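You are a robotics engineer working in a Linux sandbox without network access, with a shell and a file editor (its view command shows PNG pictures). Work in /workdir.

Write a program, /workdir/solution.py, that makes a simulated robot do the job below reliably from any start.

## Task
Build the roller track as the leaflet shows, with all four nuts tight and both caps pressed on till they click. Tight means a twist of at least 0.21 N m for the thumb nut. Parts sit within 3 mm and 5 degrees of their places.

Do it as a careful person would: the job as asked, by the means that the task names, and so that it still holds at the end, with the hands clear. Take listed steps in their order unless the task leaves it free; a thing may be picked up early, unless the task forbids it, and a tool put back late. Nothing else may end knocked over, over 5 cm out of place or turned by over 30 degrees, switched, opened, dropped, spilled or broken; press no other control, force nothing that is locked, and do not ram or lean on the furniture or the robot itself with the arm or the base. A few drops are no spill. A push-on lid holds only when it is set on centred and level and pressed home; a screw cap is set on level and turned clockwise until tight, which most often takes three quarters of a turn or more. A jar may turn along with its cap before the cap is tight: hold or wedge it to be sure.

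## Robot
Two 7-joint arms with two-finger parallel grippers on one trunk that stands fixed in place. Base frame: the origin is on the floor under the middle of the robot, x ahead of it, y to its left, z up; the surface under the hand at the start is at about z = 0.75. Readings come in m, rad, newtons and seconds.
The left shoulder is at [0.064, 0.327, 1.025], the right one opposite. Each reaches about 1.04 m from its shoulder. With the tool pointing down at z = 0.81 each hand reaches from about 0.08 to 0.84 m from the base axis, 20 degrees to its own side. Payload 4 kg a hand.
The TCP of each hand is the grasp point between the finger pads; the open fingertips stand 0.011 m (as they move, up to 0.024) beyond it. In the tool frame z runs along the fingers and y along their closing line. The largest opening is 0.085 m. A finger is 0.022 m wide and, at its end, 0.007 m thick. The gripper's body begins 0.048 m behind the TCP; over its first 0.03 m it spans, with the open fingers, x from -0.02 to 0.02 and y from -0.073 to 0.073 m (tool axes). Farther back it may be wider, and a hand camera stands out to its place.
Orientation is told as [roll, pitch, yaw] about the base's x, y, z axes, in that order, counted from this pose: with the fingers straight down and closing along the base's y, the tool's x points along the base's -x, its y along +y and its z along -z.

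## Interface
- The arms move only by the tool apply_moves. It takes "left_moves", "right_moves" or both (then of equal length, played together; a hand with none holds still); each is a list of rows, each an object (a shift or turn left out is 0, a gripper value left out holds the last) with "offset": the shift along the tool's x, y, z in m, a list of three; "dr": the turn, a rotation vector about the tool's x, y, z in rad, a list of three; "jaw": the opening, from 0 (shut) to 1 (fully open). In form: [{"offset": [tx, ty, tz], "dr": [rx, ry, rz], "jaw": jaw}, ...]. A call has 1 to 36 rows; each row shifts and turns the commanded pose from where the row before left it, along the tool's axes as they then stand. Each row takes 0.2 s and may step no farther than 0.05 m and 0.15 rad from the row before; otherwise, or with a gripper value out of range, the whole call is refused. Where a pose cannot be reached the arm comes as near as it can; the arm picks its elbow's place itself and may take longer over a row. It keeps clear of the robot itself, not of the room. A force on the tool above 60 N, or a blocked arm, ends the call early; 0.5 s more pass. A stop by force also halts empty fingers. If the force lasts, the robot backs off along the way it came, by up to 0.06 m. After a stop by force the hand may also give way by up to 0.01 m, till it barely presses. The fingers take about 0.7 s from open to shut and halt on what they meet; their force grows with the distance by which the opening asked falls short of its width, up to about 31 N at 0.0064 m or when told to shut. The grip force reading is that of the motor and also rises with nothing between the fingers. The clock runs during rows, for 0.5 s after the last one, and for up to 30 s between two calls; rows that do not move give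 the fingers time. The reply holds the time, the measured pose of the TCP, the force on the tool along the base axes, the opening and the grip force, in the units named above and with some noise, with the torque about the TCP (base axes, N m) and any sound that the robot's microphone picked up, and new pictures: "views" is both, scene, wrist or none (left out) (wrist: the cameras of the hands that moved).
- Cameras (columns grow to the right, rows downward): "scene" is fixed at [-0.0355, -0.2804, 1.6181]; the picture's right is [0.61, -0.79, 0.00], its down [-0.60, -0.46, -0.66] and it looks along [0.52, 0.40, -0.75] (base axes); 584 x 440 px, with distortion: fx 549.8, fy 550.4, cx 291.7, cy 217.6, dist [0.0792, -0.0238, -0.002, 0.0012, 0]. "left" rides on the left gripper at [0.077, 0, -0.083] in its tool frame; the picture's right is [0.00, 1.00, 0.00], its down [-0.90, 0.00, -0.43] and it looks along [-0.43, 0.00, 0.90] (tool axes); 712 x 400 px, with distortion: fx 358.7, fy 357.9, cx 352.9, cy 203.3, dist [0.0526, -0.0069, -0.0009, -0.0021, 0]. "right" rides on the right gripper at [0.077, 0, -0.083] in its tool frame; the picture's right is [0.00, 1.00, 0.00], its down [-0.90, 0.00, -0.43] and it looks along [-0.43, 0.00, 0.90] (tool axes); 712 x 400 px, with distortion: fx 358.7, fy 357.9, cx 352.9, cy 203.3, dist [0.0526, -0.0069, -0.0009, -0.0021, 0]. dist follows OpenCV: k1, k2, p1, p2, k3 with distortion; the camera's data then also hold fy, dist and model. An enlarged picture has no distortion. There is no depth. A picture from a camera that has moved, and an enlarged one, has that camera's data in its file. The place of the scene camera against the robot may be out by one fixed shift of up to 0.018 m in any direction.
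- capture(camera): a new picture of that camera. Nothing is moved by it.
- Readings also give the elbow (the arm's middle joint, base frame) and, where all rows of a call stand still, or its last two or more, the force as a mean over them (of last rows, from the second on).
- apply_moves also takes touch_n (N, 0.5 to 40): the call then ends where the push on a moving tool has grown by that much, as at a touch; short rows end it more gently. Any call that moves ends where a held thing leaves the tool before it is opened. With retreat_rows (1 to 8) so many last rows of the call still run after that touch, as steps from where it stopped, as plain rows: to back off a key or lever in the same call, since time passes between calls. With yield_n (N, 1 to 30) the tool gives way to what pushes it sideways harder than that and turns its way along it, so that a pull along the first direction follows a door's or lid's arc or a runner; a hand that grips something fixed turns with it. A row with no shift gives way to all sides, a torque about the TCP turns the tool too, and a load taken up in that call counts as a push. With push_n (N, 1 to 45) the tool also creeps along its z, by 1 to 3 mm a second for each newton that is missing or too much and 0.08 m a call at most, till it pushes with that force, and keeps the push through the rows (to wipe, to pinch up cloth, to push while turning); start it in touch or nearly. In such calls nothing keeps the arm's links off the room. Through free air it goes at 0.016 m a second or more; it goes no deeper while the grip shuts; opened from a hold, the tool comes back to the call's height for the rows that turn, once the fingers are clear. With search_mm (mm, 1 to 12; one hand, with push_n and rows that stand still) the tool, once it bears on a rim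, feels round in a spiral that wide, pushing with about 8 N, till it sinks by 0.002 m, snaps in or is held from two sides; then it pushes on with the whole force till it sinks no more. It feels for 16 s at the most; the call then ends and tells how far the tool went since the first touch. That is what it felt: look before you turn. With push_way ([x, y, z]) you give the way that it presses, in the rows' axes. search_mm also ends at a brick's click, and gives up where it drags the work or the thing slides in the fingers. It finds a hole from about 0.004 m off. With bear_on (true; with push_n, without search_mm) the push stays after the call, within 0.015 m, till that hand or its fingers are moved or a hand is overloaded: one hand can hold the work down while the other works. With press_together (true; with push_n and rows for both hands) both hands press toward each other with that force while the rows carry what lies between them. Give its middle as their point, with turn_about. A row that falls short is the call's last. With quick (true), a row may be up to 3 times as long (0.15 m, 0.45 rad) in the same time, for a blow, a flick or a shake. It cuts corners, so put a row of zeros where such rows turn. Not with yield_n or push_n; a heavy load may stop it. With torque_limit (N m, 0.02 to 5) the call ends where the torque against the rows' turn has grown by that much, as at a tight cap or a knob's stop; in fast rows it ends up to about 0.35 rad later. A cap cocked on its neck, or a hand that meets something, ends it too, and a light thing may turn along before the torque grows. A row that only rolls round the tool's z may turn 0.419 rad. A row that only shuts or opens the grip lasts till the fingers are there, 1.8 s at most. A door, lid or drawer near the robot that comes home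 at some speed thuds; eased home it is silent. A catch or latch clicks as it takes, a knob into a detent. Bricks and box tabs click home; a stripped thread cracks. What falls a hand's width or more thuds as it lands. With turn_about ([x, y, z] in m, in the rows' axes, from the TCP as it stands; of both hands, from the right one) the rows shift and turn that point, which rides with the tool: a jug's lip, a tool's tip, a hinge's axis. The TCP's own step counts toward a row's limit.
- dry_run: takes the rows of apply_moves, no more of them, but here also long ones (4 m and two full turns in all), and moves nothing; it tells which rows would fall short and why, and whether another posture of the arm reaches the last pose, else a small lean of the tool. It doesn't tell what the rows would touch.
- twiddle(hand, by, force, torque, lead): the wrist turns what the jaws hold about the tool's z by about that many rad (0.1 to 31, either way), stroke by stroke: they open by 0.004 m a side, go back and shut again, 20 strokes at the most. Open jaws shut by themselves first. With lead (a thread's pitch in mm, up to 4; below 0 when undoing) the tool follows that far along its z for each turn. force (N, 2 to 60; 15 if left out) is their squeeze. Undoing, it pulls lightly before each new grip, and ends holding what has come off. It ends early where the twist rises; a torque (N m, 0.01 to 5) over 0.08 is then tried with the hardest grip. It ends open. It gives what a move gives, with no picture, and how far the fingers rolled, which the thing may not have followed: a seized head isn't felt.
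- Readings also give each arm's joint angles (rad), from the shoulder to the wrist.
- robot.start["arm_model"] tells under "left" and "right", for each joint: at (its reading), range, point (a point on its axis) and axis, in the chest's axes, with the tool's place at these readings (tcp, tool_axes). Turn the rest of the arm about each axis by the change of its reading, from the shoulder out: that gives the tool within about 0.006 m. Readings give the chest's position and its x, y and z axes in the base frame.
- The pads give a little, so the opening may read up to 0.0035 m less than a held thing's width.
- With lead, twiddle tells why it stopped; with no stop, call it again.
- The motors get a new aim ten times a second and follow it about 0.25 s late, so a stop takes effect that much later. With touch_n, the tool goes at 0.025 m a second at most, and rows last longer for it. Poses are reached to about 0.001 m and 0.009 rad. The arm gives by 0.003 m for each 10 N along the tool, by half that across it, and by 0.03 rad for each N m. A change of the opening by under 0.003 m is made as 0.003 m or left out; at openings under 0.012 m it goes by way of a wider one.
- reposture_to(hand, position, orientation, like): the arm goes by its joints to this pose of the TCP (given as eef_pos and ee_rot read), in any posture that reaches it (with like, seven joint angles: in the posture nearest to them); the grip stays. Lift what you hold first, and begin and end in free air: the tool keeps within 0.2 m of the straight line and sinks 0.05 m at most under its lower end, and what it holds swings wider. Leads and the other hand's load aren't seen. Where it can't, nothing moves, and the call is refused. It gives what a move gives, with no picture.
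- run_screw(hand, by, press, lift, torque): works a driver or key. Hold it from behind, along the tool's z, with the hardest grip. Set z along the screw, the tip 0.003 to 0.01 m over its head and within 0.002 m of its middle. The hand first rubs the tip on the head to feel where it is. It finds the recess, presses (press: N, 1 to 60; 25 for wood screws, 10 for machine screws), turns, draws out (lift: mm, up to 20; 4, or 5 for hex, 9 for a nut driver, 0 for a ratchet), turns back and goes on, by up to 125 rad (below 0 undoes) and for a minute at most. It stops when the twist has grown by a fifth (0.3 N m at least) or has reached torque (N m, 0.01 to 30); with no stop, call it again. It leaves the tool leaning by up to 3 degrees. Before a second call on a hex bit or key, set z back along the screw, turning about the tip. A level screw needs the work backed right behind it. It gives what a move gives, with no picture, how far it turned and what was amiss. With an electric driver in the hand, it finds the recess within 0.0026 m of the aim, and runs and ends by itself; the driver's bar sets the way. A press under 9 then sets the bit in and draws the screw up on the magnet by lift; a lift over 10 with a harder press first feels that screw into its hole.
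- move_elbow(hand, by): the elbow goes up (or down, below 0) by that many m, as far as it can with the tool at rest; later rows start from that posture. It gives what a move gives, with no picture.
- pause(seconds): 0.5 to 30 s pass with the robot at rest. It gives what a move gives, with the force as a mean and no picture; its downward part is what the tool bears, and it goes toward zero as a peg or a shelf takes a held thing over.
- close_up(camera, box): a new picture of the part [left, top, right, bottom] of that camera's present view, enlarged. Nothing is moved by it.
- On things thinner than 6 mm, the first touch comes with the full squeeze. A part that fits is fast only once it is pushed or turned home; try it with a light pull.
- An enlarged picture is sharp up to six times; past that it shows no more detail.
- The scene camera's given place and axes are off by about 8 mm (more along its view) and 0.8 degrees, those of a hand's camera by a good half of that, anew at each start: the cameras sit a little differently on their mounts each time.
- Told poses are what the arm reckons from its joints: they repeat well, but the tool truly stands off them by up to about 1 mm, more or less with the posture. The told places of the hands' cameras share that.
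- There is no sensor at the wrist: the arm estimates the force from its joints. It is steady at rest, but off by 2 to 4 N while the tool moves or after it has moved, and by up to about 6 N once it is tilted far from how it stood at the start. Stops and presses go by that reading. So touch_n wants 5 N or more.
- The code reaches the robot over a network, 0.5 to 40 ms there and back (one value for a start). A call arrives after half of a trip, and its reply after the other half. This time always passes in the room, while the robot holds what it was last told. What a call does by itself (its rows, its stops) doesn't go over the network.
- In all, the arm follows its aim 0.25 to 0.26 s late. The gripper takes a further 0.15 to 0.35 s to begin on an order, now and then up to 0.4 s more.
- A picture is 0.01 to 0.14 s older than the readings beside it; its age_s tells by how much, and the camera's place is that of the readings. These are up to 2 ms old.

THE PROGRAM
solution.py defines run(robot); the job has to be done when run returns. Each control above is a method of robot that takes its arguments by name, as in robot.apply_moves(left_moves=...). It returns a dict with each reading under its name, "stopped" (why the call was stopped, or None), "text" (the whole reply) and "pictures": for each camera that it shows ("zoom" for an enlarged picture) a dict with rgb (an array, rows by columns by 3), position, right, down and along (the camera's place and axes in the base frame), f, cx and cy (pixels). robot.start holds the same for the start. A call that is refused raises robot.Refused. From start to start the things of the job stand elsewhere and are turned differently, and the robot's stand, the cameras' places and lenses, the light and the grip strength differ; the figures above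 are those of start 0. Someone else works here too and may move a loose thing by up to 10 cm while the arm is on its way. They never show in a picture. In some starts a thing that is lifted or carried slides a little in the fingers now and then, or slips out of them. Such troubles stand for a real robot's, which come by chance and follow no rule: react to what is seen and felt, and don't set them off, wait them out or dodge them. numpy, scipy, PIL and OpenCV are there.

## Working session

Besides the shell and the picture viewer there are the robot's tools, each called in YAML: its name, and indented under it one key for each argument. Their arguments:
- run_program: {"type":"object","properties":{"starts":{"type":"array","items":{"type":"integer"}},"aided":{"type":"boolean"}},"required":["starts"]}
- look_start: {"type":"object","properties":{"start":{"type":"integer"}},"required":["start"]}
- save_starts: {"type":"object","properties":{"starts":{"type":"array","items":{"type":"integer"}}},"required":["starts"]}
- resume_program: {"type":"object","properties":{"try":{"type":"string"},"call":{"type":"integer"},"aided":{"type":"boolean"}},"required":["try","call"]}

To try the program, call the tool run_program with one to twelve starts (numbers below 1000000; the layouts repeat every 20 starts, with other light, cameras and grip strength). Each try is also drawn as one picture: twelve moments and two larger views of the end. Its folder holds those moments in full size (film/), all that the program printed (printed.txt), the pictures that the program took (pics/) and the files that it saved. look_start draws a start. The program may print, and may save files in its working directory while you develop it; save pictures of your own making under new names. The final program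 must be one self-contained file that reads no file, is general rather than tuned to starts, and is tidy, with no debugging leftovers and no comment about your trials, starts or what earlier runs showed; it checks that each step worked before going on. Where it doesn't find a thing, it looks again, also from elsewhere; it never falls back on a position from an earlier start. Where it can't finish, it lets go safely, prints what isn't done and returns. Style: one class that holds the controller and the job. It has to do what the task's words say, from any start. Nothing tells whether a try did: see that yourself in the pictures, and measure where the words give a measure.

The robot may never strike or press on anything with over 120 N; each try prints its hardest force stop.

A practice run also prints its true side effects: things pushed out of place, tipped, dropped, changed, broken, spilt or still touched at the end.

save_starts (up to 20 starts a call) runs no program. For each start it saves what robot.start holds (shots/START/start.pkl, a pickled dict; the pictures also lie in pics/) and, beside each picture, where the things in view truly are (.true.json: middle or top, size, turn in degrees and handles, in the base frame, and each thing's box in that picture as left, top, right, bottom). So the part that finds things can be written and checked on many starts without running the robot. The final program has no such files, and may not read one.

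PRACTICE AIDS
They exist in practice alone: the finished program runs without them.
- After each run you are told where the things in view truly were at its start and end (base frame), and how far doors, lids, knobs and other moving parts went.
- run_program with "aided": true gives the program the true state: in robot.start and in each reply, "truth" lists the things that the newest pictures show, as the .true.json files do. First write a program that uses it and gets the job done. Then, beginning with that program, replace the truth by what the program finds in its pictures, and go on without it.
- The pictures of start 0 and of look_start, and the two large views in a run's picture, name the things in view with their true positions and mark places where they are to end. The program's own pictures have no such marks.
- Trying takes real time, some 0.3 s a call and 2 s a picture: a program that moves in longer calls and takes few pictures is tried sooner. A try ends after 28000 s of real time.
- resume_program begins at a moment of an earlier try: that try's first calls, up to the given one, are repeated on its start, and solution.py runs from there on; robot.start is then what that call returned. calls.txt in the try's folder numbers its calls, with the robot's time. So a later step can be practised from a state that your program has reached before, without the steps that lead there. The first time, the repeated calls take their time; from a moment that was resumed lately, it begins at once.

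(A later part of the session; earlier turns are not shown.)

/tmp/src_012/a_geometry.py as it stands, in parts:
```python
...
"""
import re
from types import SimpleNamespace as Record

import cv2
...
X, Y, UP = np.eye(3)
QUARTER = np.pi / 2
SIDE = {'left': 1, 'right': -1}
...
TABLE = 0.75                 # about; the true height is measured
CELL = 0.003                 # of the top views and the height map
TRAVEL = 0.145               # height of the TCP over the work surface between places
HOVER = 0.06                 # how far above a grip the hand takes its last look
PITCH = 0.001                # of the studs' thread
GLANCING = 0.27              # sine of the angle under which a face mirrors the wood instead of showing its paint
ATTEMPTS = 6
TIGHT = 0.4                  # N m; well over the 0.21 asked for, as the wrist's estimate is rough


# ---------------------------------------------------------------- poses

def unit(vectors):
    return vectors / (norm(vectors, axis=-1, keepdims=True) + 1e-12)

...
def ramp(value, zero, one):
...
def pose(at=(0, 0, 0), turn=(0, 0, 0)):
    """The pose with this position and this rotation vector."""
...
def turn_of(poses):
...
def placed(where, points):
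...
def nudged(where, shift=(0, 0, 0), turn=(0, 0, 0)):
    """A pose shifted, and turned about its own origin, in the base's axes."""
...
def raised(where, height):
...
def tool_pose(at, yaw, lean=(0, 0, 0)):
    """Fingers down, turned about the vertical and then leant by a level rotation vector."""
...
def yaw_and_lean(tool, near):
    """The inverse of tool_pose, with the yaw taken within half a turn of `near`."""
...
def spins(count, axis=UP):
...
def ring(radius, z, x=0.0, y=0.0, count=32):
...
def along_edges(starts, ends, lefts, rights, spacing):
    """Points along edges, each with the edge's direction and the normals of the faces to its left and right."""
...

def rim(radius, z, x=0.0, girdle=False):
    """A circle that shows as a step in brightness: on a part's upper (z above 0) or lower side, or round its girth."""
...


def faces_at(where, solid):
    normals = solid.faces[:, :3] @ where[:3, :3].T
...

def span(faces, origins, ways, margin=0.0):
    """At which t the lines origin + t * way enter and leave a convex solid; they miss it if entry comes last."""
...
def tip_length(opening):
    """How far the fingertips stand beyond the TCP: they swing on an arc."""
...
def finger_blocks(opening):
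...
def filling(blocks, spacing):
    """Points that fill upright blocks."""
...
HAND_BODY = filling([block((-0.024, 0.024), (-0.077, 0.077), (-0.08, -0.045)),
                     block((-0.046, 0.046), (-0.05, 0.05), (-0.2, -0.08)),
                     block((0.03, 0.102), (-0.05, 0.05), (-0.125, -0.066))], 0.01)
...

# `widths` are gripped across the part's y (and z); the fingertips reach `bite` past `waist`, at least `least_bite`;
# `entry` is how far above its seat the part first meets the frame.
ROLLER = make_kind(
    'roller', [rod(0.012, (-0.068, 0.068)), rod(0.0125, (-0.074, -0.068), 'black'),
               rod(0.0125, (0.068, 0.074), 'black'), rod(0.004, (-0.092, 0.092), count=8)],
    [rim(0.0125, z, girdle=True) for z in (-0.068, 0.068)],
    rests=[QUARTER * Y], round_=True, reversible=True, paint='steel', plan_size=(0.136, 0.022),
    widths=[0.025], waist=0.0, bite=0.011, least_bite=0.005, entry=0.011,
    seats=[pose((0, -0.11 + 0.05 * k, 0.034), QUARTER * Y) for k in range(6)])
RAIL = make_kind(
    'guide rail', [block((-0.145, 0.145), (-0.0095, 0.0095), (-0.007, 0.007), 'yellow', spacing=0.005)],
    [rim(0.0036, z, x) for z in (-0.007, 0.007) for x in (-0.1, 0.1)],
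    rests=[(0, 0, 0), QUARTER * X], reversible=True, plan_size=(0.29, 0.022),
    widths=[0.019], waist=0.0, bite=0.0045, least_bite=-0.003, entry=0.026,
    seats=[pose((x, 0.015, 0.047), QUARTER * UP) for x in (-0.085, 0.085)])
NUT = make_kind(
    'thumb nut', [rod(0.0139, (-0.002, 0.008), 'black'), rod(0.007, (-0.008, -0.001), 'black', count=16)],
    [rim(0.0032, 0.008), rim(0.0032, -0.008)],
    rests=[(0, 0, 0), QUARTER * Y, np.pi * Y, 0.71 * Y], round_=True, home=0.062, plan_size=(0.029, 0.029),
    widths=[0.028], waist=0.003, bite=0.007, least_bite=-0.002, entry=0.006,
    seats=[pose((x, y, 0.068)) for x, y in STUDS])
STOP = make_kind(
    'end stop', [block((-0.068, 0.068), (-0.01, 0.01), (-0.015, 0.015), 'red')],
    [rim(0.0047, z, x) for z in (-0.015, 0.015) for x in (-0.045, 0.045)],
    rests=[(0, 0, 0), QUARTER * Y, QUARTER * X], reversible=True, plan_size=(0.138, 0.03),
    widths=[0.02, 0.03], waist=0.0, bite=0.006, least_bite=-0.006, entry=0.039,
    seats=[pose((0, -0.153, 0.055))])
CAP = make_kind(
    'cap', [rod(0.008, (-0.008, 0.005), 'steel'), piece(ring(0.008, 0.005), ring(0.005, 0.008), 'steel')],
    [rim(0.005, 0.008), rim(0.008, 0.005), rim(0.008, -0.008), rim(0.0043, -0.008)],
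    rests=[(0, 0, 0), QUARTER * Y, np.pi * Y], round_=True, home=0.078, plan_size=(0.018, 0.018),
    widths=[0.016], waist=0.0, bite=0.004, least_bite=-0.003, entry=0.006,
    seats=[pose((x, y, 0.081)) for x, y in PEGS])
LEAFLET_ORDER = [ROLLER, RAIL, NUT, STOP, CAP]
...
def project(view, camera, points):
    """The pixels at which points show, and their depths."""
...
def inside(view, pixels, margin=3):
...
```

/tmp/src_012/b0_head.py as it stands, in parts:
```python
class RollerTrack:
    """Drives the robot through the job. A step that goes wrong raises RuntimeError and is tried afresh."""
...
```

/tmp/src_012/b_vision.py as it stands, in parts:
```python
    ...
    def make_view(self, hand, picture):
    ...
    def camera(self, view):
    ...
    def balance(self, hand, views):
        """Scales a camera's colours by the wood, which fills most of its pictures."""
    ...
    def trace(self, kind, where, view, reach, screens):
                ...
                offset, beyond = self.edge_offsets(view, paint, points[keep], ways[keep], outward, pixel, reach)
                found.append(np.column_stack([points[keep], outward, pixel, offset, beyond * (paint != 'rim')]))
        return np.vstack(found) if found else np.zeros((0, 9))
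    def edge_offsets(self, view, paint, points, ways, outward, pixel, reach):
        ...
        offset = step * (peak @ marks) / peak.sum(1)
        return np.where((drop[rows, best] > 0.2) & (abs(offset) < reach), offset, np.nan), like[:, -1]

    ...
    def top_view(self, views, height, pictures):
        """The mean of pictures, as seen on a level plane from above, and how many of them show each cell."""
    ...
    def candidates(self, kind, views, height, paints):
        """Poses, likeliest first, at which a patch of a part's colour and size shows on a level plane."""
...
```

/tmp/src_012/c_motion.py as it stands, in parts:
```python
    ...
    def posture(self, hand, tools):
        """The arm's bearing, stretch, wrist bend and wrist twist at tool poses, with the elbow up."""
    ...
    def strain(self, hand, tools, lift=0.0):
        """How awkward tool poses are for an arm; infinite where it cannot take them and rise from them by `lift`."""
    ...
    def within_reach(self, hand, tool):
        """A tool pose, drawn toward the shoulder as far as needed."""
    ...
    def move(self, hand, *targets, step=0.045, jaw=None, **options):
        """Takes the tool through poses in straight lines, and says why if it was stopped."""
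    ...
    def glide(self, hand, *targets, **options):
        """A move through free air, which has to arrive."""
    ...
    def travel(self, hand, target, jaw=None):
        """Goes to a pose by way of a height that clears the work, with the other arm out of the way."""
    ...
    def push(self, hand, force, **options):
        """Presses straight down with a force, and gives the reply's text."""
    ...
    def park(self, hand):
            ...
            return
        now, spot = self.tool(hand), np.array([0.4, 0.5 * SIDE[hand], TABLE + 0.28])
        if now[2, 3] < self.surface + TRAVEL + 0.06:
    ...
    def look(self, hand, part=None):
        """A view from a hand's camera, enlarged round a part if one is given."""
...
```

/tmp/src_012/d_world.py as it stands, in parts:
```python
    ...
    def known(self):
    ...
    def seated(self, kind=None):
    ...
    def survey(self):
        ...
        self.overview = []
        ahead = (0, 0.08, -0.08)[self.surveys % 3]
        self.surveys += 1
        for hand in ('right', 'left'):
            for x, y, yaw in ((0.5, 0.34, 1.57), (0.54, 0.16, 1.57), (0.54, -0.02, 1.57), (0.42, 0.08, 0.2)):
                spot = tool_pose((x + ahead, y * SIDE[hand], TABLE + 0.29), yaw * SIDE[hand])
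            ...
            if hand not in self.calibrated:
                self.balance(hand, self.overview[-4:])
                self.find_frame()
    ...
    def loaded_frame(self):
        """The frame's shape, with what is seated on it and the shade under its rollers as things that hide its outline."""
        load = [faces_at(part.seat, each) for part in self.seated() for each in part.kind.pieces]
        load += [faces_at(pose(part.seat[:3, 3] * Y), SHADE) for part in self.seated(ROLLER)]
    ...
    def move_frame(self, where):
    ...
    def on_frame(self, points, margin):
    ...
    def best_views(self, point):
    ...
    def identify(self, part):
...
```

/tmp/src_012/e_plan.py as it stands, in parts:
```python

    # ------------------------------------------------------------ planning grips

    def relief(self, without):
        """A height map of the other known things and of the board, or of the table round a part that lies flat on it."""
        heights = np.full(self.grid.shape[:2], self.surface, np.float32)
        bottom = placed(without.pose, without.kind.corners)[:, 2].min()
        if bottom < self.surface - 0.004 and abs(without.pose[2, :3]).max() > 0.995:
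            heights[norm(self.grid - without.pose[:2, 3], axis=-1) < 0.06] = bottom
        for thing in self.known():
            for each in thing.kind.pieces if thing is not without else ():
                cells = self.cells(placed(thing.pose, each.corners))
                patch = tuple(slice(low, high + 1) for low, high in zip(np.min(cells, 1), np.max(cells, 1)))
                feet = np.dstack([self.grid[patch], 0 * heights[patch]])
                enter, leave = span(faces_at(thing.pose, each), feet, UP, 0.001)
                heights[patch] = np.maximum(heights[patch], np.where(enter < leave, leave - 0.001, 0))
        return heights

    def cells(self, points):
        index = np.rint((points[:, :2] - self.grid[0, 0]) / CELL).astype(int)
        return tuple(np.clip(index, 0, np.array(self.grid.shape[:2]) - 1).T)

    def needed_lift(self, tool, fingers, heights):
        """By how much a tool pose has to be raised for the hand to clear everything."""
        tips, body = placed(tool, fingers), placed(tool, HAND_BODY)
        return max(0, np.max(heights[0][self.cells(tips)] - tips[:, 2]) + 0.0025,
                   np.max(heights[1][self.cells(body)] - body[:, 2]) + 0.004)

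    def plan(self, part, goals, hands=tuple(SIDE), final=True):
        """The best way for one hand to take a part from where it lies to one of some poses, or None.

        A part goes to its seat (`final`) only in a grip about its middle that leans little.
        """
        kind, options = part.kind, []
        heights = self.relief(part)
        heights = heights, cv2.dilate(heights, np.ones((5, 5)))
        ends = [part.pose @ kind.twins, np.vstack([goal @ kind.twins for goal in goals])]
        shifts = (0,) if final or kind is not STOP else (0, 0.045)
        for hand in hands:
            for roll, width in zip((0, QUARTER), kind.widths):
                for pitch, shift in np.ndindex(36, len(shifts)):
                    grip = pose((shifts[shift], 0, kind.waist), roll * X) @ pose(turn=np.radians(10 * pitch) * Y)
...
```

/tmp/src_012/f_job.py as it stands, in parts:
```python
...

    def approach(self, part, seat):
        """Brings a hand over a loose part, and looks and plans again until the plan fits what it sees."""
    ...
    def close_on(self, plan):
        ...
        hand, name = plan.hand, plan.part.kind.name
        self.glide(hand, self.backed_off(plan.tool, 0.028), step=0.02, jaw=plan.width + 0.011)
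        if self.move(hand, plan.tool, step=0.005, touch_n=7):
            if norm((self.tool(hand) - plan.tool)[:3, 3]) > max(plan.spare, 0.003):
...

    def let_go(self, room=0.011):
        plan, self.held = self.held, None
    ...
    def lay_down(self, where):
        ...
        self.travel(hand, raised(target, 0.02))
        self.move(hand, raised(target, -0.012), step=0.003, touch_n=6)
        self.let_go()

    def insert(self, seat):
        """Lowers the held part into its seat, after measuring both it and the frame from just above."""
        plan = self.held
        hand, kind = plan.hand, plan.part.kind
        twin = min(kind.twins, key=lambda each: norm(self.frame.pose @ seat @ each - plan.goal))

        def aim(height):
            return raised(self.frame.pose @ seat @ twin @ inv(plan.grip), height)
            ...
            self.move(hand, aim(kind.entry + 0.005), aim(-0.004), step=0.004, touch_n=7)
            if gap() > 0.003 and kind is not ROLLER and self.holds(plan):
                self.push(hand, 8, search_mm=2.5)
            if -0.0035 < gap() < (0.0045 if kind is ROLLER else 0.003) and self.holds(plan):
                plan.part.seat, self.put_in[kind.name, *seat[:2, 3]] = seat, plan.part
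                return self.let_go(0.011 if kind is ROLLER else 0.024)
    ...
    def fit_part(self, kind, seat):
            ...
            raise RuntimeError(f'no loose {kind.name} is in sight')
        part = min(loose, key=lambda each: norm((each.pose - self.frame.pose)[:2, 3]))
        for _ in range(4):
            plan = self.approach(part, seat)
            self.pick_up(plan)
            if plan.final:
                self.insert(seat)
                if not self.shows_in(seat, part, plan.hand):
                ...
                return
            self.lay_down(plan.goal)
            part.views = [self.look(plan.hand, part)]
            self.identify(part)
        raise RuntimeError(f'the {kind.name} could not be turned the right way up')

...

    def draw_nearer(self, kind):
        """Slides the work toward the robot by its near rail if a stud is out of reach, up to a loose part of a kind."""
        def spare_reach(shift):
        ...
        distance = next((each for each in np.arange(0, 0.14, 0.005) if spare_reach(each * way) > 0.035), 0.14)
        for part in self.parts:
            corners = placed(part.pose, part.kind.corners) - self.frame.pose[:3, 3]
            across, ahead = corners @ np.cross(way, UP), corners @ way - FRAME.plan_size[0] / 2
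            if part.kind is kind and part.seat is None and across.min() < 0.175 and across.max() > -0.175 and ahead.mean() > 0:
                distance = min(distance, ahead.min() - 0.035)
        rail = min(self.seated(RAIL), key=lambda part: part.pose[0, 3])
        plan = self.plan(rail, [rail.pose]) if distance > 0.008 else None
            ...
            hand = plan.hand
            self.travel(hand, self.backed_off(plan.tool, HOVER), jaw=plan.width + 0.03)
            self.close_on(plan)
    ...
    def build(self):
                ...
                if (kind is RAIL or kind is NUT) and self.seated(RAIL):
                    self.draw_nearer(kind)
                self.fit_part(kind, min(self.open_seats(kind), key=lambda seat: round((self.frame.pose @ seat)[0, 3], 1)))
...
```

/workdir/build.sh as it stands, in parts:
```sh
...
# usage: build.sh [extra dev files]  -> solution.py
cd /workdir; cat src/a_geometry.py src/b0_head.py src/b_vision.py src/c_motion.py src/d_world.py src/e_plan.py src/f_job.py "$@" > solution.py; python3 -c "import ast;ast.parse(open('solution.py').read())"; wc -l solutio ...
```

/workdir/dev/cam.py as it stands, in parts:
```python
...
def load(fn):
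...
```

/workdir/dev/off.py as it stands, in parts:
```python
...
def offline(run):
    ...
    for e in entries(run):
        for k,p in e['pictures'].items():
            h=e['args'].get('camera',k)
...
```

```bash
cd /workdir; cat > /tmp/w4.py <<'EOF'
exec(open('/workdir/dev/off.py').read())
ims=[]
for r,n in (('012_start27',265),('012_start22',47),('012_start25',498)):
    d,V=offline(r); W=survey_views(V,n); del V
    if n<50: W=[v for v in offline(r)[1] if not v.zoom]; W=W[:4]+W[10:14]; v=[v for v in offline(r)[1] if v.n>n][0]
    else: v=W[-1]
    restore(d,v); d.overview=W; d.parts=[p for p in d.parts if p.seat is not None]; d.p=lambda *a:None
    T={tuple(t['centre']):t for w in W for t in w.truth if t['name'] in ('thumb nut','peg cap') and t['centre'][2]<.78}
    for c,t in T.items():
        kind=NUT if 'nut' in t['name'] else CAP; c=np.array(c)
        cs=d.candidates(kind,W,d.surface+kind.rests[0][2,3],[kind.paint]); g=min(cs,key=lambda g:norm(g[:2,3]-c[:2]))
        p=Record(kind=kind,pose=g,seat=None,views=d.best_views(g[:3,3])); f=d.identify(p)
        print(r,kind.name,c,t['tilt'],'cand off %.0f'%(1e3*norm(g[:2,3]-c[:2])),'views',[round(float(norm(d.camera(v)[:3,3]-c)),2) for v in p.views],'sup %.2f spill %.2f'%(f.support,f.spill),np.round((p.pose[:3,3]-c)*1e3))
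        if f.support-1.5*f.spill<.62 or norm(g[:2,3]-c[:2])>.01: ims+=([crop(d,v,[],c,.04,200) for v in d.best_views(c)]+[np.zeros((200,200,3),'uint8')]*4)[:4]
mont(ims,8,'/tmp/a.png')
EOF
python3 /tmp/w4.py
```

```text
012_start27 thumb nut [ 0.282 -0.158  0.761] 41 cand off 36 views [0.55] sup 0.38 spill 0.44 [-14.  36.   4.]
012_start27 cap [ 0.657 -0.207  0.758] 0 cand off 3 views [0.39, 0.46, 0.47, 0.5] sup 0.81 spill 0.00 [ 1.  1. -1.]
012_start27 cap [ 0.441 -0.366  0.766] 0 cand off 1 views [0.4, 0.47] sup 0.81 spill 0.00 [ 0.  1. -1.]
012_start22 thumb nut [ 0.585 -0.252  0.766] 0 cand off 4 views [0.36, 0.4, 0.47, 0.5] sup 0.91 spill 0.00 [ 0. -2. -1.]
012_start22 thumb nut [ 0.69  -0.36   0.766] 0 cand off 6 views [0.41] sup 0.91 spill 0.00 [-1. -3.  1.]
012_start22 cap [ 0.702 -0.288  0.766] 0 cand off 4 views [0.41, 0.44, 0.55] sup 0.79 spill 0.00 [ 1. -3. -2.]
012_start22 thumb nut [ 0.858 -0.209  0.758] 0 cand off 1 views [0.5, 0.57] sup 0.89 spill 0.06 [-2.  0.  3.]
012_start22 thumb nut [ 0.765 -0.439  0.758] 0 cand off 4 views [0.48] sup 0.84 spill 0.06 [-7.  1.  8.]
012_start22 cap [ 0.689 -0.432  0.758] 0 cand off 3 views [0.44] sup 0.81 spill 0.01 [-5.  1.  9.]
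012_start25 cap [ 0.498 -0.096  0.766] 0 cand off 3 views [0.36, 0.36, 0.39, 0.41] sup 0.71 spill 0.02 [ 0. -1. -2.]
```

View /tmp/a.png

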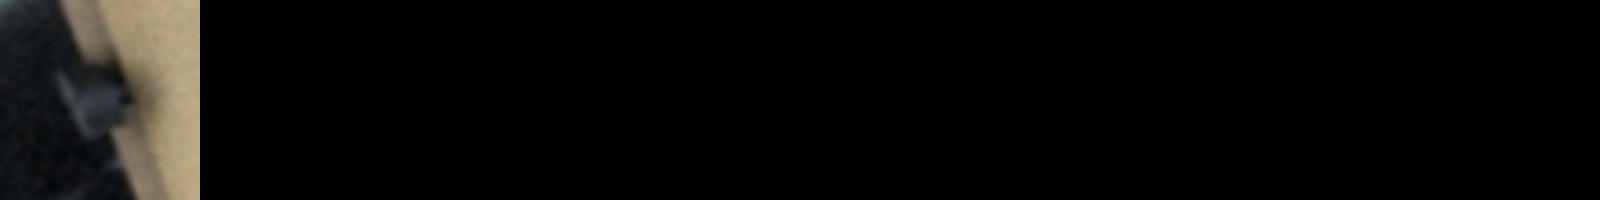

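```bash
cd /workdir; cat > /tmp/w5.py <<'EOF'
exec(open('/workdir/dev/off.py').read())
import itertools
st=pickle.load(open('/workdir/shots/0/start.pkl','rb')); d=RollerTrack(Record(start=st))
G=np.dstack(np.meshgrid(np.arange(.28,.89,.02),np.arange(-.52,.5,.02),indexing='ij')); G=np.dstack([G,np.full(G.shape[:2],.76)]).reshape(-1,3)
v0=d.make_view('right',st['pictures']['right'])
def q(spot,ahead=0):
    x,y,yaw=spot; tot=[]
    for h in SIDE:
        T=d.within_reach(h,tool_pose((x+ahead,y*SIDE[h],1.04),yaw*SIDE[h])); cam=T@d.on_tool[h]
        if not np.isfinite(d.strain(h,T)): return None
        px,_=project(v0,cam,G); ok=inside(v0,px,15); r=norm(G-cam[:3,3],axis=1)
        for b in finger_blocks(.085):
            a,l=span(faces_at(T,b),cam[:3,3],G-cam[:3,3],.003); ok&=a>l
        tot.append(ok*ramp(r,.6,.4))
    return sum(tot)
base=[(0.5, 0.34, 1.57), (0.54, 0.16, 1.57), (0.54, -0.02, 1.57), (0.42, 0.08, 0.2)]
A=(0,.05,-.05)
B=[sum(q(s,a) for s in base) for a in A]; print('base',[(round(float((b<.8).mean()),3),round(float((b<1.5).mean()),3)) for b in B])
C={}
for s in itertools.product((.38,.44,.5,.56,.62),(.0,.1,.2,.28,.34),(-.8,-.2,.2,.8,1.57,2.3,3.0)):
    r=[q(s,a) for a in A]
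    if all(x is not None for x in r): C[s]=r
res=sorted((sum(np.mean(np.maximum(0,1.8-b-x-y)**2) for b,x,y in zip(B,C[s],C[t])),s,t) for s,t in itertools.combinations(C,2))
for c,s,t in res[:6]: print(round(c,3),s,t,[(round(float((b+x+y<.8).mean()),3),round(float((b+x+y<1.5).mean()),3)) for b,x,y in zip(B,C[s],C[t])])
EOF
python3 /tmp/w5.py
```

```text
base [(0.199, 0.407), (0.154, 0.405), (0.25, 0.436)]
0.38 (0.62, 0.28, 0.8) (0.62, 0.34, 1.57) [(0.02, 0.151), (0.04, 0.165), (0.077, 0.183)]
0.403 (0.62, 0.28, -0.8) (0.62, 0.34, 1.57) [(0.034, 0.15), (0.039, 0.168), (0.073, 0.183)]
0.407 (0.62, 0.34, 0.8) (0.62, 0.34, 1.57) [(0.029, 0.152), (0.039, 0.164), (0.086, 0.176)]
0.41 (0.62, 0.2, 0.8) (0.62, 0.34, 1.57) [(0.029, 0.151), (0.042, 0.175), (0.081, 0.185)]
0.412 (0.62, 0.1, 1.57) (0.62, 0.34, 1.57) [(0.022, 0.18), (0.032, 0.188), (0.082, 0.219)]
0.414 (0.62, 0.34, -0.8) (0.62, 0.34, 1.57) [(0.028, 0.159), (0.038, 0.176), (0.073, 0.19)]
```

```bash
cd /workdir; cat dev/sub.py; cat > /tmp/e1.py <<'EOF'
exec(open('/workdir/dev/sub.py').read())
sub('src/a_geometry.py',
 ("import re\nfrom types","import re\nfrom itertools import product\nfrom types"),
 ("CELL = 0.003                 # of the top views and the height map\n","CELL = 0.003                 # of the top views\nFINE = CELL / 3              # of the height map\n"),
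 ("ATTEMPTS = 6\n","ATTEMPTS = 15\n"),
 ("# `widths` are gripped across the part's y (and z); the fingertips reach `bite` past `waist`, at least `least_bite`;\n# `entry` is how far above its seat the part first meets the frame.",
  "# `widths` are gripped across the part's y (and z), in its middle or `shifts` to one side; the fingertips reach `bite`\n# past `waist`, at least `least_bite`; `entry` is how far above its seat the part first meets the frame."),
 ("[rim(0.0125, z, girdle=True) for z in (-0.068, 0.068)],","[band(0.0125, z) for z in (-0.068, 0.068)],"),
 ("widths=[0.025], waist","widths=[0.025], shifts=[], waist"),
 ("widths=[0.019], waist","widths=[0.019], shifts=[0.05, 0.1], waist"),
 ("widths=[0.028], waist","widths=[0.028], shifts=[0.005], waist"),
 ("widths=[0.02, 0.03], waist","widths=[0.02, 0.03], shifts=[0.025, 0.045], waist"),
 ("widths=[0.016], waist","widths=[0.016], shifts=[0.005], waist"),
)
s=open('src/a_geometry.py').read()
a=s.index('def rim('); b=s.index('def faces_at')
s=s[:a]+'''def rim(radius, z, x=0.0):
    """A circle on a part's upper (z above 0) or lower side that shows as a step in brightness."""
    corners = ring(radius / np.cos(np.pi / 16), z, x, count=16)
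    return Record(paint='rim', edges=along_edges(corners, np.roll(corners, -1, 0), np.sign(z) * UP, 0 * UP, 1))


def band(radius, z):
    """A circle round a part's girth, beyond which it is darker toward its end."""
    corners = ring(radius, z)[::-1 if z > 0 else 1]
    ends = np.roll(corners, -1, 0)
    return Record(paint='band', edges=along_edges(corners, ends, unit((corners + ends) * [1, 1, 0]), 0 * UP, 1))


'''+s[b:]
open('src/a_geometry.py','w').write(s)
sub('src/b_vision.py',("beyond * (paint != 'rim')]))","beyond]))"),
 ("        return np.where((drop[rows, best] > 0.2) & (abs(offset) < reach), offset, np.nan), like[:, -1]",
  "        offset[(drop[rows, best] <= 0.2) | (abs(offset) >= reach)] = np.nan\n        return offset, like[:, -1] * (paint not in ('rim', 'band'))"))
sub('src/c_motion.py',("np.array([0.4, 0.5 * SIDE[hand], TABLE + 0.28])","np.array([0.34, 0.48 * SIDE[hand], TABLE + 0.28])"))
sub('src/d_world.py',
 ("ahead = (0, 0.08, -0.08)[self.surveys % 3]","ahead = (0, -0.06, 0.04)[self.surveys % 3]"),
 ("for x, y, yaw in ((0.5, 0.34, 1.57), (0.54, 0.16, 1.57), (0.54, -0.02, 1.57), (0.42, 0.08, 0.2)):","for x, y, yaw in LOOKOUTS:"),
 ("self.balance(hand, self.overview[-4:])","self.balance(hand, self.overview[-len(LOOKOUTS):])"),
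 ("load = [faces_at(part.seat, each) for part in self.seated() for each in part.kind.pieces]","load = [faces_at(part.seat, each) + (0, 0, 0, 0.002) for part in self.seated() for each in part.kind.pieces]"),
)
sub('src/a_geometry.py',("ATTEMPTS = 15\n","ATTEMPTS = 15\n"),
 ("\n\n\n# ---------------------------------------------------------------- poses","\n# From where a hand looks over the table: how far ahead, how far to its own side, and how far turned to that side.\nLOOKOUTS = [(0.44, 0.32, 1.57), (0.62, 0.32, 1.57), (0.62, 0.26, 0.6), (0.54, 0.16, 1.57), (0.54, -0.02, 1.57),\n            (0.42, 0.08, 0.2)]\n\n\n# ---------------------------------------------------------------- poses"))
open('src/e_plan.py','w').write('''
    # ------------------------------------------------------------ planning grips

    def relief(self, without):
        """A height map of the other known things and of the board, or of the table round a part that lies flat on it."""
        heights = np.full(np.array(self.grid.shape[:2]) * round(CELL / FINE), self.surface, np.float32)
        bottom = placed(without.pose, without.kind.corners)[:, 2].min()
        if bottom < self.surface - 0.004 and abs(without.pose[2, :3]).max() > 0.995:
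            cv2.circle(heights, np.ravel(self.cells(without.pose[None, :3, 3]))[::-1].tolist(), round(0.06 / FINE), bottom, -1)
        for thing in self.known():
            for each in thing.kind.pieces if thing is not without else ():
                corners = placed(thing.pose, each.corners)
                patch = tuple(slice(*ends) for ends in self.cells(np.array([corners.min(0) - 0.002, corners.max(0) + 0.003])))
                feet = np.dstack([self.grid[0, 0] + FINE * np.dstack(np.mgrid[patch]), 0 * heights[patch]])
                enter, leave = span(faces_at(thing.pose, each), feet, UP, 0.001)
                heights[patch] = np.maximum(heights[patch], np.where(enter < leave, leave - 0.001, 0))
        return heights

    def cells(self, points):
        """The rows and columns of the height map under points."""
        return tuple(np.rint((np.clip(points[:, :2], self.grid[0, 0], self.grid[-1, -1]) - self.grid[0, 0]) / FINE).astype(int).T)

    def needed_lift(self, tool, fingers, heights):
        """By how much a tool pose has to be raised for the hand to clear everything."""
        tips, body = placed(tool, fingers), placed(tool, HAND_BODY)
        return max(0, np.max(heights[0][self.cells(tips)] - tips[:, 2]) + 0.0025,
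                   np.max(heights[1][self.cells(body)] - body[:, 2]) + 0.004)

    def grips(self, part, ends, final):
        """The ways to hold a part at both ends of a carry, easiest for the arm first, as yet without regard to things near."""
        kind, options = part.kind, []
        shifts = [0] + [side * shift for shift in kind.shifts for side in (-1, 1) if shift < 0.06 or not final]
        for hand, (roll, width), pitch, shift in product(SIDE, zip((0, QUARTER), kind.widths), range(0, 360, 10), shifts):
            waist = np.array([0 if kind.round else shift, 0, kind.waist])
            grip = pose(waist, roll * X) @ pose(turn=np.radians(pitch) * Y)
            grip = grip @ pose((shift - waist[0], 0, kind.bite - tip_length(width)))
            strains = [self.end_costs(hand, kind, end @ grip, lift) for end, lift in zip(ends, (0.04, kind.entry + 0.01))]
            strains[0] += 0.1 * abs(self.posture(hand, ends[0] @ grip).twist - self.posture(hand, self.tool(hand)).twist)
            if final:
                strains[1][(ends[1] @ grip)[:, 2, 2] > -0.75] = np.inf
            for room in (0.011, 0.005):
                extra = 0.15 * (hand in self.parked) + (room < 0.01) + (shift != 0) * (0.8 + 10 * abs(shift))
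                options.append(Record(least=extra + strains[0].min() + strains[1].min(), extra=extra, strains=strains,
                                      hand=hand, width=width, room=room, waist=waist, grip=grip))
        return sorted((each for each in options if np.isfinite(each.least)), key=lambda each: each.least)

    def plan(self, part, goals, final=True):
        """The best way for one hand to take a part from where it lies to one of some poses, or None.

        A part goes to its seat (`final`) only in a grip near its middle that leans little.
        """
        kind, best = part.kind, None
        heights = self.relief(part)
        heights = heights, cv2.dilate(heights, np.ones((13, 13)))
        ends = [part.pose @ kind.twins, np.vstack([goal @ kind.twins for goal in goals])]
        for option in self.grips(part, ends, final):
            if best and option.least > best.cost:
                break
            fingers = filling(finger_blocks(option.width + option.room), 0.004)
            chosen, cost, grip = [], option.extra, option.grip
            for end, strains in zip(ends, option.strains):
                order = [k for k in np.argsort(strains)[:20] if np.isfinite(strains[k])]
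                lifts = np.array([self.needed_lift(end[k] @ grip, fingers, heights) for k in order])
                pick = np.argmin(strains[order] + 80 * lifts)
                chosen.append(end[order[pick]])
                grip = inv(chosen[-1]) @ raised(chosen[-1] @ grip, lifts[pick])
                cost += strains[order[pick]] + 80 * lifts[pick]
            waist = placed(inv(grip), option.waist)
            spare = tip_length(option.width) - waist[2] - kind.least_bite
            holds = spare >= 0 and abs(waist[0]) < 0.009 and abs(waist[1]) < 0.004
            if holds and self.body_clears(kind, grip) and (best is None or cost < best.cost):
                grip = grip @ pose(waist[1] * Y)
                best = Record(cost=cost, hand=option.hand, part=part, width=option.width, room=option.room, spare=spare,
                              tool=chosen[0] @ grip, grip=inv(grip), start=chosen[0], goal=chosen[1], final=final)
        if best:
            wide = filling(finger_blocks(best.width + 0.03), 0.004)
            best.over = self.backed_off(best.tool, max(HOVER, self.needed_lift(best.tool, wide, heights[1:] * 2) + 0.005))
        return best

    def end_costs(self, hand, kind, tools, lift):
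        """The cost of holding a part in tool poses; hand and wrist keep over the work and on the robot's side of it."""
        camera, wrist = tools @ [0.1, 0, -0.1, 1], tools @ [0, 0, -self.hand_length, 1]
        behind = np.maximum(camera[:, 0], tools[:, 0, 3] + 0.075 * abs(tools[:, 0, 1])) - self.back_edge
        beside = np.maximum(abs(wrist[:, 1] - self.frame.pose[1, 3]), abs(camera[:, 1] - self.frame.pose[1, 3]) - 0.05) - 0.46
        level = abs(tools[:, 2, 1]) < (0.6 if kind is ROLLER else 0.3)
        return np.where(level, self.strain(hand, tools, lift) + 8 * np.maximum(behind, 0) + 20 * np.maximum(beside, 0), np.inf)

    @staticmethod
    def body_clears(kind, grip):
        points = placed(grip, HAND_BODY)
        return not any(np.any(np.all(points @ each.faces[:, :3].T < each.faces[:, 3] + 0.002, axis=1))
                       for each in kind.pieces)

    def elbow_room(self, part):
        """How far each cell of the top view is from the frame's path and from all but bare, even wood or a part's own place."""
        level, every = self.surface, round(CELL / FINE)
        colours = np.dstack([self.top_view(self.overview, level, [
            np.log(view.rgb[..., k] * self.gain[view.hand][k] + 0.06) for view in self.overview])[0] for k in range(3)])
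        seen = self.top_view(self.overview, level, [view.rgb[..., 0] for view in self.overview])[1] > 0.05
        rough = cv2.morphologyEx(colours, cv2.MORPH_GRADIENT, np.ones((3, 3))).max(2) > 0.12
        bare = seen & ~rough & (colours[..., 2] - colours[..., 0] < -0.15)
        filled = self.relief(part)[::every, ::every] > level + 0.003
        if part.kind is RAIL:    # it only fits between other things, where their shadows fall
            own = self.relief(self.frame)[::every, ::every] > level + 0.003
            bare |= cv2.dilate((filled | own).astype(np.uint8), np.ones((15, 15))) > 0
        else:
            bare &= abs(self.grid[..., 1] - self.frame.pose[1, 3]) > 0.185
        bare &= ~filled & ~self.on_frame(np.dstack([self.grid, filled]), 0) & (self.grid[..., 0] < self.back_edge)
        return CELL * cv2.distanceTransform(bare.astype(np.uint8), cv2.DIST_L2, 5)

    def free_places(self, part, rest):
        """For each of the three best spots on the table, the poses in which a part can lie there in a given way."""
        room, rooms = self.elbow_room(part), []
        ways = spins(1 if part.kind.round and rest[2, 2] > 0.99 else 12) @ rest
        for way in ways:
            corners = np.rint(placed(way, part.kind.corners)[:, 1::-1] / CELL + 50).astype(np.int32)
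            rooms.append(cv2.erode(room, cv2.fillConvexPoly(np.zeros((101, 101), np.uint8), cv2.convexHull(corners), 1)))
        rooms, room = np.dstack(rooms), np.max(rooms, 0)
        away = norm(self.grid - self.frame.pose[:2, 3] + (0.06, 0), axis=-1)
        score = np.minimum(room, 0.065) - 0.2 * away - 0.1 * norm(self.grid - part.pose[:2, 3], axis=-1)
        score[room < 0.016] = -np.inf
        for _ in range(3):
            cell = np.unravel_index(np.argmax(score), score.shape)
            if np.isfinite(score[cell]):
                yield pose((*self.grid[cell], self.surface)) @ ways[rooms[cell] > 0.7 * min(room[cell], 0.03)]
                score[norm(self.grid - self.grid[cell], axis=-1) < 0.05] = -np.inf

    def plan_aside(self, part):
        """A way to lay a part on a free spot the right way up, or else a quarter turn nearer to that."""
        for rest in part.kind.rests[:2]:
            for places in self.free_places(part, rest):
                plan = self.plan(part, places, final=False)
                if plan:
                    return plan
        raise RuntimeError(f'there is no way to grip the {part.kind.name} as it lies')
''')
redef('src/f_job.py','approach','''    def approach(self, part, seat=None):
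        """Brings a hand over a loose part, and looks and plans again until the plan fits what it sees.

        The plan takes the part to a seat if one is given and that can be done, and otherwise to a free spot.
        """
        for looks in range(5):
            plan = seat is not None and self.plan(part, [self.frame.pose @ seat]) or self.plan_aside(part)
            over = self.within_reach(plan.hand, plan.over)
            error = inv(self.tool(plan.hand)) @ over
            if looks and plan.hand not in self.parked and norm(error[:3, 3]) < 0.012 and norm(turn_of(error)) < 0.3:
                return plan
            self.travel(plan.hand, over, jaw=plan.width + 0.03)
            part.views = part.views[-3:] + [self.look(plan.hand, part)]
            fit = self.identify(part)
            if fit.last_support - fit.spill < 0.55:
                raise RuntimeError(f'the {part.kind.name} is not where it was')
        raise RuntimeError(f'the {part.kind.name} looks different each time')
''')
sub('src/f_job.py',
 ("        self.glide(hand, self.backed_off(plan.tool, 0.028), step=0.02, jaw=plan.width + 0.011)\n",
  "        self.glide(hand, self.within_reach(hand, plan.over), jaw=plan.width + plan.room)\n        self.glide(hand, self.backed_off(plan.tool, 0.02), step=0.005, touch_n=15)\n"),
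 ("    def let_go(self, room=0.011):","    def let_go(self, room):"),
 ("""        self.move(hand, raised(target, -0.012), step=0.003, touch_n=6)
        self.let_go()
""","""        self.move(hand, raised(target, -0.012), step=0.003, touch_n=6)
        self.let_go(self.held.room)

    def set_aside(self, plan):
        \"\"\"Moves a part to a free spot, and looks how it lies there.\"\"\"
        self.pick_up(plan)
        self.lay_down(plan.goal)
        plan.part.views = [self.look(plan.hand, plan.part)]
        self.identify(plan.part)
"""),
 ("""            if gap() > 0.003 and kind is not ROLLER and self.holds(plan):
                self.push(hand, 8, search_mm=2.5)
            if -0.0035 < gap() < (0.0045 if kind is ROLLER else 0.003) and self.holds(plan):
""","""            caught = kind is ROLLER
            if not caught and (kind.home or gap() > 0.0025) and self.holds(plan):
                caught = 'two sides' in self.push(hand, 8, search_mm=2.5)
            if -0.0045 < gap() < (0.7 * min(kind.entry, 0.0105) if caught else 0.0025) and self.holds(plan):
"""),
 ("self.travel(hand, self.backed_off(plan.tool, HOVER), jaw=plan.width + 0.03)","self.travel(hand, self.within_reach(hand, plan.over), jaw=plan.width + 0.03)"),
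 ("""            if part.kind is kind and part.seat is None and across.min() < 0.175 and across.max() > -0.175 and ahead.mean() > 0:
                distance = min(distance, ahead.min() - 0.035)
""","""            if part.seat is None and across.min() < 0.19 and across.max() > -0.19 and ahead.mean() > 0:
                if part.kind is RAIL:
                    distance = min(distance, ahead.min() - 0.035)
                elif ahead.min() < distance + 0.025:
                    self.set_aside(self.approach(part))
"""),
 ("        for part in self.parts:\n            corners = placed","        for part in sorted(self.parts, key=lambda each: each.kind is not RAIL):\n            corners = placed"),
 ('    def draw_nearer(self, kind):\n        """Slides the work toward the robot by its near rail if a stud is out of reach, up to a loose part of a kind."""',
  '    def draw_nearer(self):\n        """Slides the work toward the robot by its near rail if a stud is out of reach, as far as a loose rail allows."""'),
 ("self.draw_nearer(kind)","self.draw_nearer()"),
 ("""        part = min(loose, key=lambda each: norm((each.pose - self.frame.pose)[:2, 3]))
        for _ in range(4):
            plan = self.approach(part, seat)
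            self.pick_up(plan)
            if plan.final:
                self.insert(seat)""","""        loose.sort(key=lambda each: norm((each.pose - self.frame.pose)[:2, 3]))
        part = next((each for each in loose if self.plan(each, [self.frame.pose @ seat])), loose[self.surveys % len(loose)])
        for _ in range(4):
            plan = self.approach(part, seat)
            if plan.final:
                self.pick_up(plan)
                self.insert(seat)"""),
 ("""            self.lay_down(plan.goal)
            part.views = [self.look(plan.hand, part)]
            self.identify(part)
        raise""","""            self.set_aside(plan)
        raise"""),
)
EOF
python3 /tmp/e1.py && ./build.sh dev/wrap.py; cat /tmp/t5.py | head -40
```

```text
def sub(p,*pairs):
    p='/workdir/'+p; s=open(p).read()
    for a,b in pairs:
        assert a in s,(p,a); s=s.replace(a,b)
    open(p,'w').write(s)
def redef(p,name,new):
    """replace method/function `name` (up to next def/decorator/section at the same indent) by new text"""
    import re
    p='/workdir/'+p; s=open(p).read()
    m=re.search(r'^( *)(@staticmethod\n *)?def '+name+r'\(',s,re.M); ind=m.group(1)
    e=re.search(r'^\n+(?=%s(def |@|# ---)|\S)'%ind,s[m.end():],re.M); end=m.end()+e.start() if e else len(s)
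    open(p,'w').write(s[:m.start()]+new.strip('\n')+'\n'+s[end:])
1268 solution.py
import sys,pickle,json,time; sys.path.insert(0,'/workdir'); import os; os.chdir('/tmp')
from solution import *
for s in (0,):
    st=pickle.load(open(f'/workdir/shots/{s}/start.pkl','rb')); d=Dev(Record(start=st)); d.f=sys.stdout
    print(d.shoulder,d.upper_arm,d.forearm,d.hand_length)
    for h in SIDE:
        a=d.posture(h,d.tool(h)); print(h,a.bend,SIDE[h]*(np.pi-a.twist),st[h+'_joint angles'][5:])
    th=json.load(open(f'/workdir/shots/{s}/pics/000_scene.true.json'))['things']; K={'steel roller':ROLLER,'guide rail':RAIL,'thumb nut':NUT,'end stop':STOP,'peg cap':CAP}
    d.surface=.758; d.parked=set(SIDE)
    for t in th:
        if t['name']=='track frame': d.move_frame(pose((*t['centre'][:2],.758))); d.back_edge=t['centre'][0]+.11
        else:
            k=K[t['name']]; yaw=np.radians(t['yaw']+(90 if k in(ROLLER,STOP) else 0)); d.parts.append(Record(kind=k,seat=None,pose=pose(t['centre'],yaw*UP)@pose(turn=turn_of(k.rests[0]))))
    for k in LEAFLET_ORDER:
        for seat,p in zip(k.seats,sorted([p for p in d.parts if p.kind is k],key=lambda p:p.pose[0,3])):
            if k is RAIL:
                H=d.relief(p); H=H,cv2.dilate(H,np.ones((5,5))); T=tool_pose(p.pose[:3,3]+.0194*UP,1.57); F=filling(finger_blocks(.03),.004); print(p.pose[:3,3],d.needed_lift(T,F,H)); t=placed(T,F); e=H[0][d.cells(t)]-t[:,2]; print(t[e.argmax()],e.max())
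            d.plan(p,[d.frame.pose@seat]); p.seat=seat; p.pose=d.frame.pose@seat
```

```bash
cd /workdir; cat > dev/t_plan.py <<'EOF'
exec(open('/workdir/dev/off.py').read())
from scipy.spatial import cKDTree
K={'steel roller':ROLLER,'guide rail':RAIL,'thumb nut':NUT,'end stop':STOP,'peg cap':CAP}
def world(s):
    st=pickle.load(open(f'/workdir/shots/{s}/start.pkl','rb')); d=RollerTrack(Record(start=st))
    th={tuple(t['centre']):t for f in glob.glob(f'/workdir/shots/{s}/pics/*.true.json') for t in json.load(open(f))['things']}.values()
    d.surface=.758; d.parked=set(SIDE)
    for t in th:
        if t['name']=='track frame': d.move_frame(pose((*t['centre'][:2],.758))); d.back_edge=t['centre'][0]+.11
        elif t['name'] in K:
            k=K[t['name']]; yaw=np.radians(t['yaw']+(90 if k in(ROLLER,STOP) else 0)); d.parts.append(Record(kind=k,seat=None,pose=pose(t['centre'],yaw*UP)@pose(turn=turn_of(k.rests[0]))))
    return d
def outline(p):
    h=cv2.convexHull(placed(p.pose,p.kind.corners)[:,:2].astype('f4'))[:,0]; return h,np.vstack([np.linspace(a,b,int(norm(a-b)/.002)+2) for a,b in zip(h,np.roll(h,-1,0))])
def gap(d,p):
    h,o=outline(p); g=1
    for q in d.known():
        if q is p or getattr(q,'seat',None) is not None: continue
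        h2,o2=outline(q)
        if cv2.intersectConvexConvex(h*1000,h2*1000)[0]>0: return -1,q
        x=cKDTree(o2).query(o)[0].min()
        if x<g: g,w=x,q
    return g,w
def show(r): return r and (r.hand[0],round(float(r.cost),1),r.room,np.round(r.grip[:3,3]*1e3).tolist(),np.round(np.degrees(norm(yaw_and_lean(r.tool,0)[1]))).item())
if __name__=='__main__':
  rng=np.random.default_rng(int(sys.argv[1])); out=[]
  for s in map(int,sys.argv[2:]):
    d=world(s); plain=[]
    for k in LEAFLET_ORDER:
        if k is NUT and d.frame.pose[0,3]>.6: d.move_frame(pose((.585,*d.frame.pose[1:3,3])))
        for seat,p in zip(k.seats,sorted([p for p in d.parts if p.kind is k],key=lambda p:p.pose[0,3])):
            t=time.time(); r=d.plan(p,[d.frame.pose@seat]); g=gap(d,p)[0]
            if not r or r.cost>2.5 or r.room<.01: plain.append((k.name[-4:],round(float(g),3),show(r)))
            keep=p.pose
            for n in range(0 if k is ROLLER else 60):
                a=rng.uniform(0,7); p.pose=nudged(keep,rng.uniform(.05,.1)*np.array([np.cos(a),np.sin(a),0])); g,w=gap(d,p)
                if .002<g<.022:
                    t=time.time(); r=d.plan(p,[d.frame.pose@seat]); r2=r or d.plan(p,pose((.5,-.25,.758))@spins(12)@k.rests[0],final=False)
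                    out.append((k.name,w.kind.name,g,bool(r),bool(r2),time.time()-t)); break
            p.seat=seat; p.pose=d.frame.pose@seat
    print(s,plain,flush=True)
  for k in LEAFLET_ORDER[1:]: print(k.name,' '.join(f"{o[1][-4:]}{o[2]*1e3:.0f}{'' if o[3] else '(aside)' if o[4] else '(NONE)'}" for o in sorted(out) if o[0]==k.name),'tmax %.0f'%max([o[5] for o in out if o[0]==k.name]+[0]))
EOF
(OMP_NUM_THREADS=1 python3 dev/t_plan.py 1 0 1 2 3 4 5 6 7 8 9 > /tmp/o1 2>&1 &  OMP_NUM_THREADS=1 python3 dev/t_plan.py 2 10 11 12 13 14 15 16 17 18 19 > /tmp/o2 2>&1; wait); cat /tmp/o1 /tmp/o2 | sed "s/'//g; s/\.0,/,/g"
```

```text
0 [(rail, 0.034, (l, 1.9, 0.005, [0, 0, 19.0], 0.0))]
1 [(rail, 0.034, (l, 1.8, 0.005, [0, 0, 19.0], 0.0))]
2 [(rail, 0.033, None)]
3 [(rail, 0.034, (l, 2.6, 0.005, [-0, 0, 21.0], 10.0))]
4 [(rail, 0.033, None)]
5 [(rail, 0.023, (l, 2.6, 0.005, [-0, 0, 21.0], 10.0)), (cap, -1, None)]
6 [(rail, 0.033, None)]
7 [(rail, 0.034, (l, 1.8, 0.005, [0, 0, 19.0], 0.0)), (stop, 0.015, (r, 2.7, 0.005, [-25, 0, 18.0], 0.0))]
8 [(rail, 0.034, (r, 1.8, 0.005, [0, -0, 19.0], 0.0))]
9 [(rail, 0.034, (l, 3, 0.005, [-1, 0, 22.0], 20.0)), (stop, 0.142, (r, 3.9, 0.011, [42, 0, 35.0], 20.0))]
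guide rail cap11 cap14 cap16(aside) cap18 stop9 stop13 rame2(NONE) rame2(NONE) rame4(NONE) rame12(NONE) rame20(aside) rame21(aside) rail6(aside) rail7(NONE) rail7(NONE) rail13 rail19  nut9  nut12  nut15 tmax 3
thumb nut cap2 cap5 cap6 cap6 cap6 cap11 cap12 cap14 cap14 cap18 cap19 cap20 cap20 cap21 cap21 cap21 stop3 stop6 stop7 stop14 stop14 rame2 rame10 rame10 rame12 rame14 rame20 rame21  nut9  nut14  nut19  nut19  nut20  nut22 tmax 0
end stop cap4 cap19 rame4 rame5 rame5(NONE) rame10 rame10 rame18 rame19 tmax 2
cap cap21 rame9 rame11 rame12 rame13 rame14 rame14 rame18 rame20 tmax 0
10 [(rail, 0.034, (l, 1.8, 0.005, [0, 0, 19.0], 0.0))]
11 [(rail, 0.021, (l, 1.8, 0.005, [0, 0, 19.0], 0.0))]
12 [(rail, 0.034, (r, 2.2, 0.005, [-0, -0, 21.0], 10.0))]
13 [(rail, 0.034, (l, 1.8, 0.005, [0, 0, 19.0], 0.0))]
14 [(rail, 0.034, (l, 1.8, 0.005, [0, 0, 19.0], 0.0))]
15 [(rail, 0.034, (r, 2.2, 0.005, [-0, -0, 21.0], 10.0))]
16 [(rail, 0.034, (l, 2.2, 0.005, [-0, 0, 21.0], 10.0))]
17 [(rail, 0.034, (l, 1.8, 0.005, [0, 0, 19.0], 0.0))]
18 [(rail, 0.034, (l, 1.9, 0.005, [0, 0, 19.0], 0.0))]
19 [(rail, 0.034, (l, 1.8, 0.005, [0, 0, 19.0], 0.0))]
guide rail rame3(NONE) rame6(NONE) rame6(NONE) rame6(NONE) rame7(NONE) rame7(NONE) rame10(NONE) rame11(NONE) rame16(NONE) rame19 rame20(aside) rail4(aside) rail5(NONE) rail6(NONE) rail16 rail20  nut4  nut9(NONE)  nut11  nut14 tmax 3
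thumb nut cap5 cap7 cap7 cap8 cap9 cap11 cap13 cap16 cap17 cap17 cap18 cap19 cap20 cap21 stop5 stop8 stop9 stop13 stop16 stop17 stop18 stop19 rame3 rame4(NONE) rame6 rame9 rame12 rame19 rame21  nut9  nut13  nut13  nut13  nut14  nut18 tmax 2
end stop cap8 cap14 rame2 rame5 rame5(NONE) rame6 rame6(NONE) rame10 rame13(NONE) rame18 tmax 3
cap cap13 rame5 rame6 rame8 rame11 rame12 rame14 rame16 rame20 tmax 0
```

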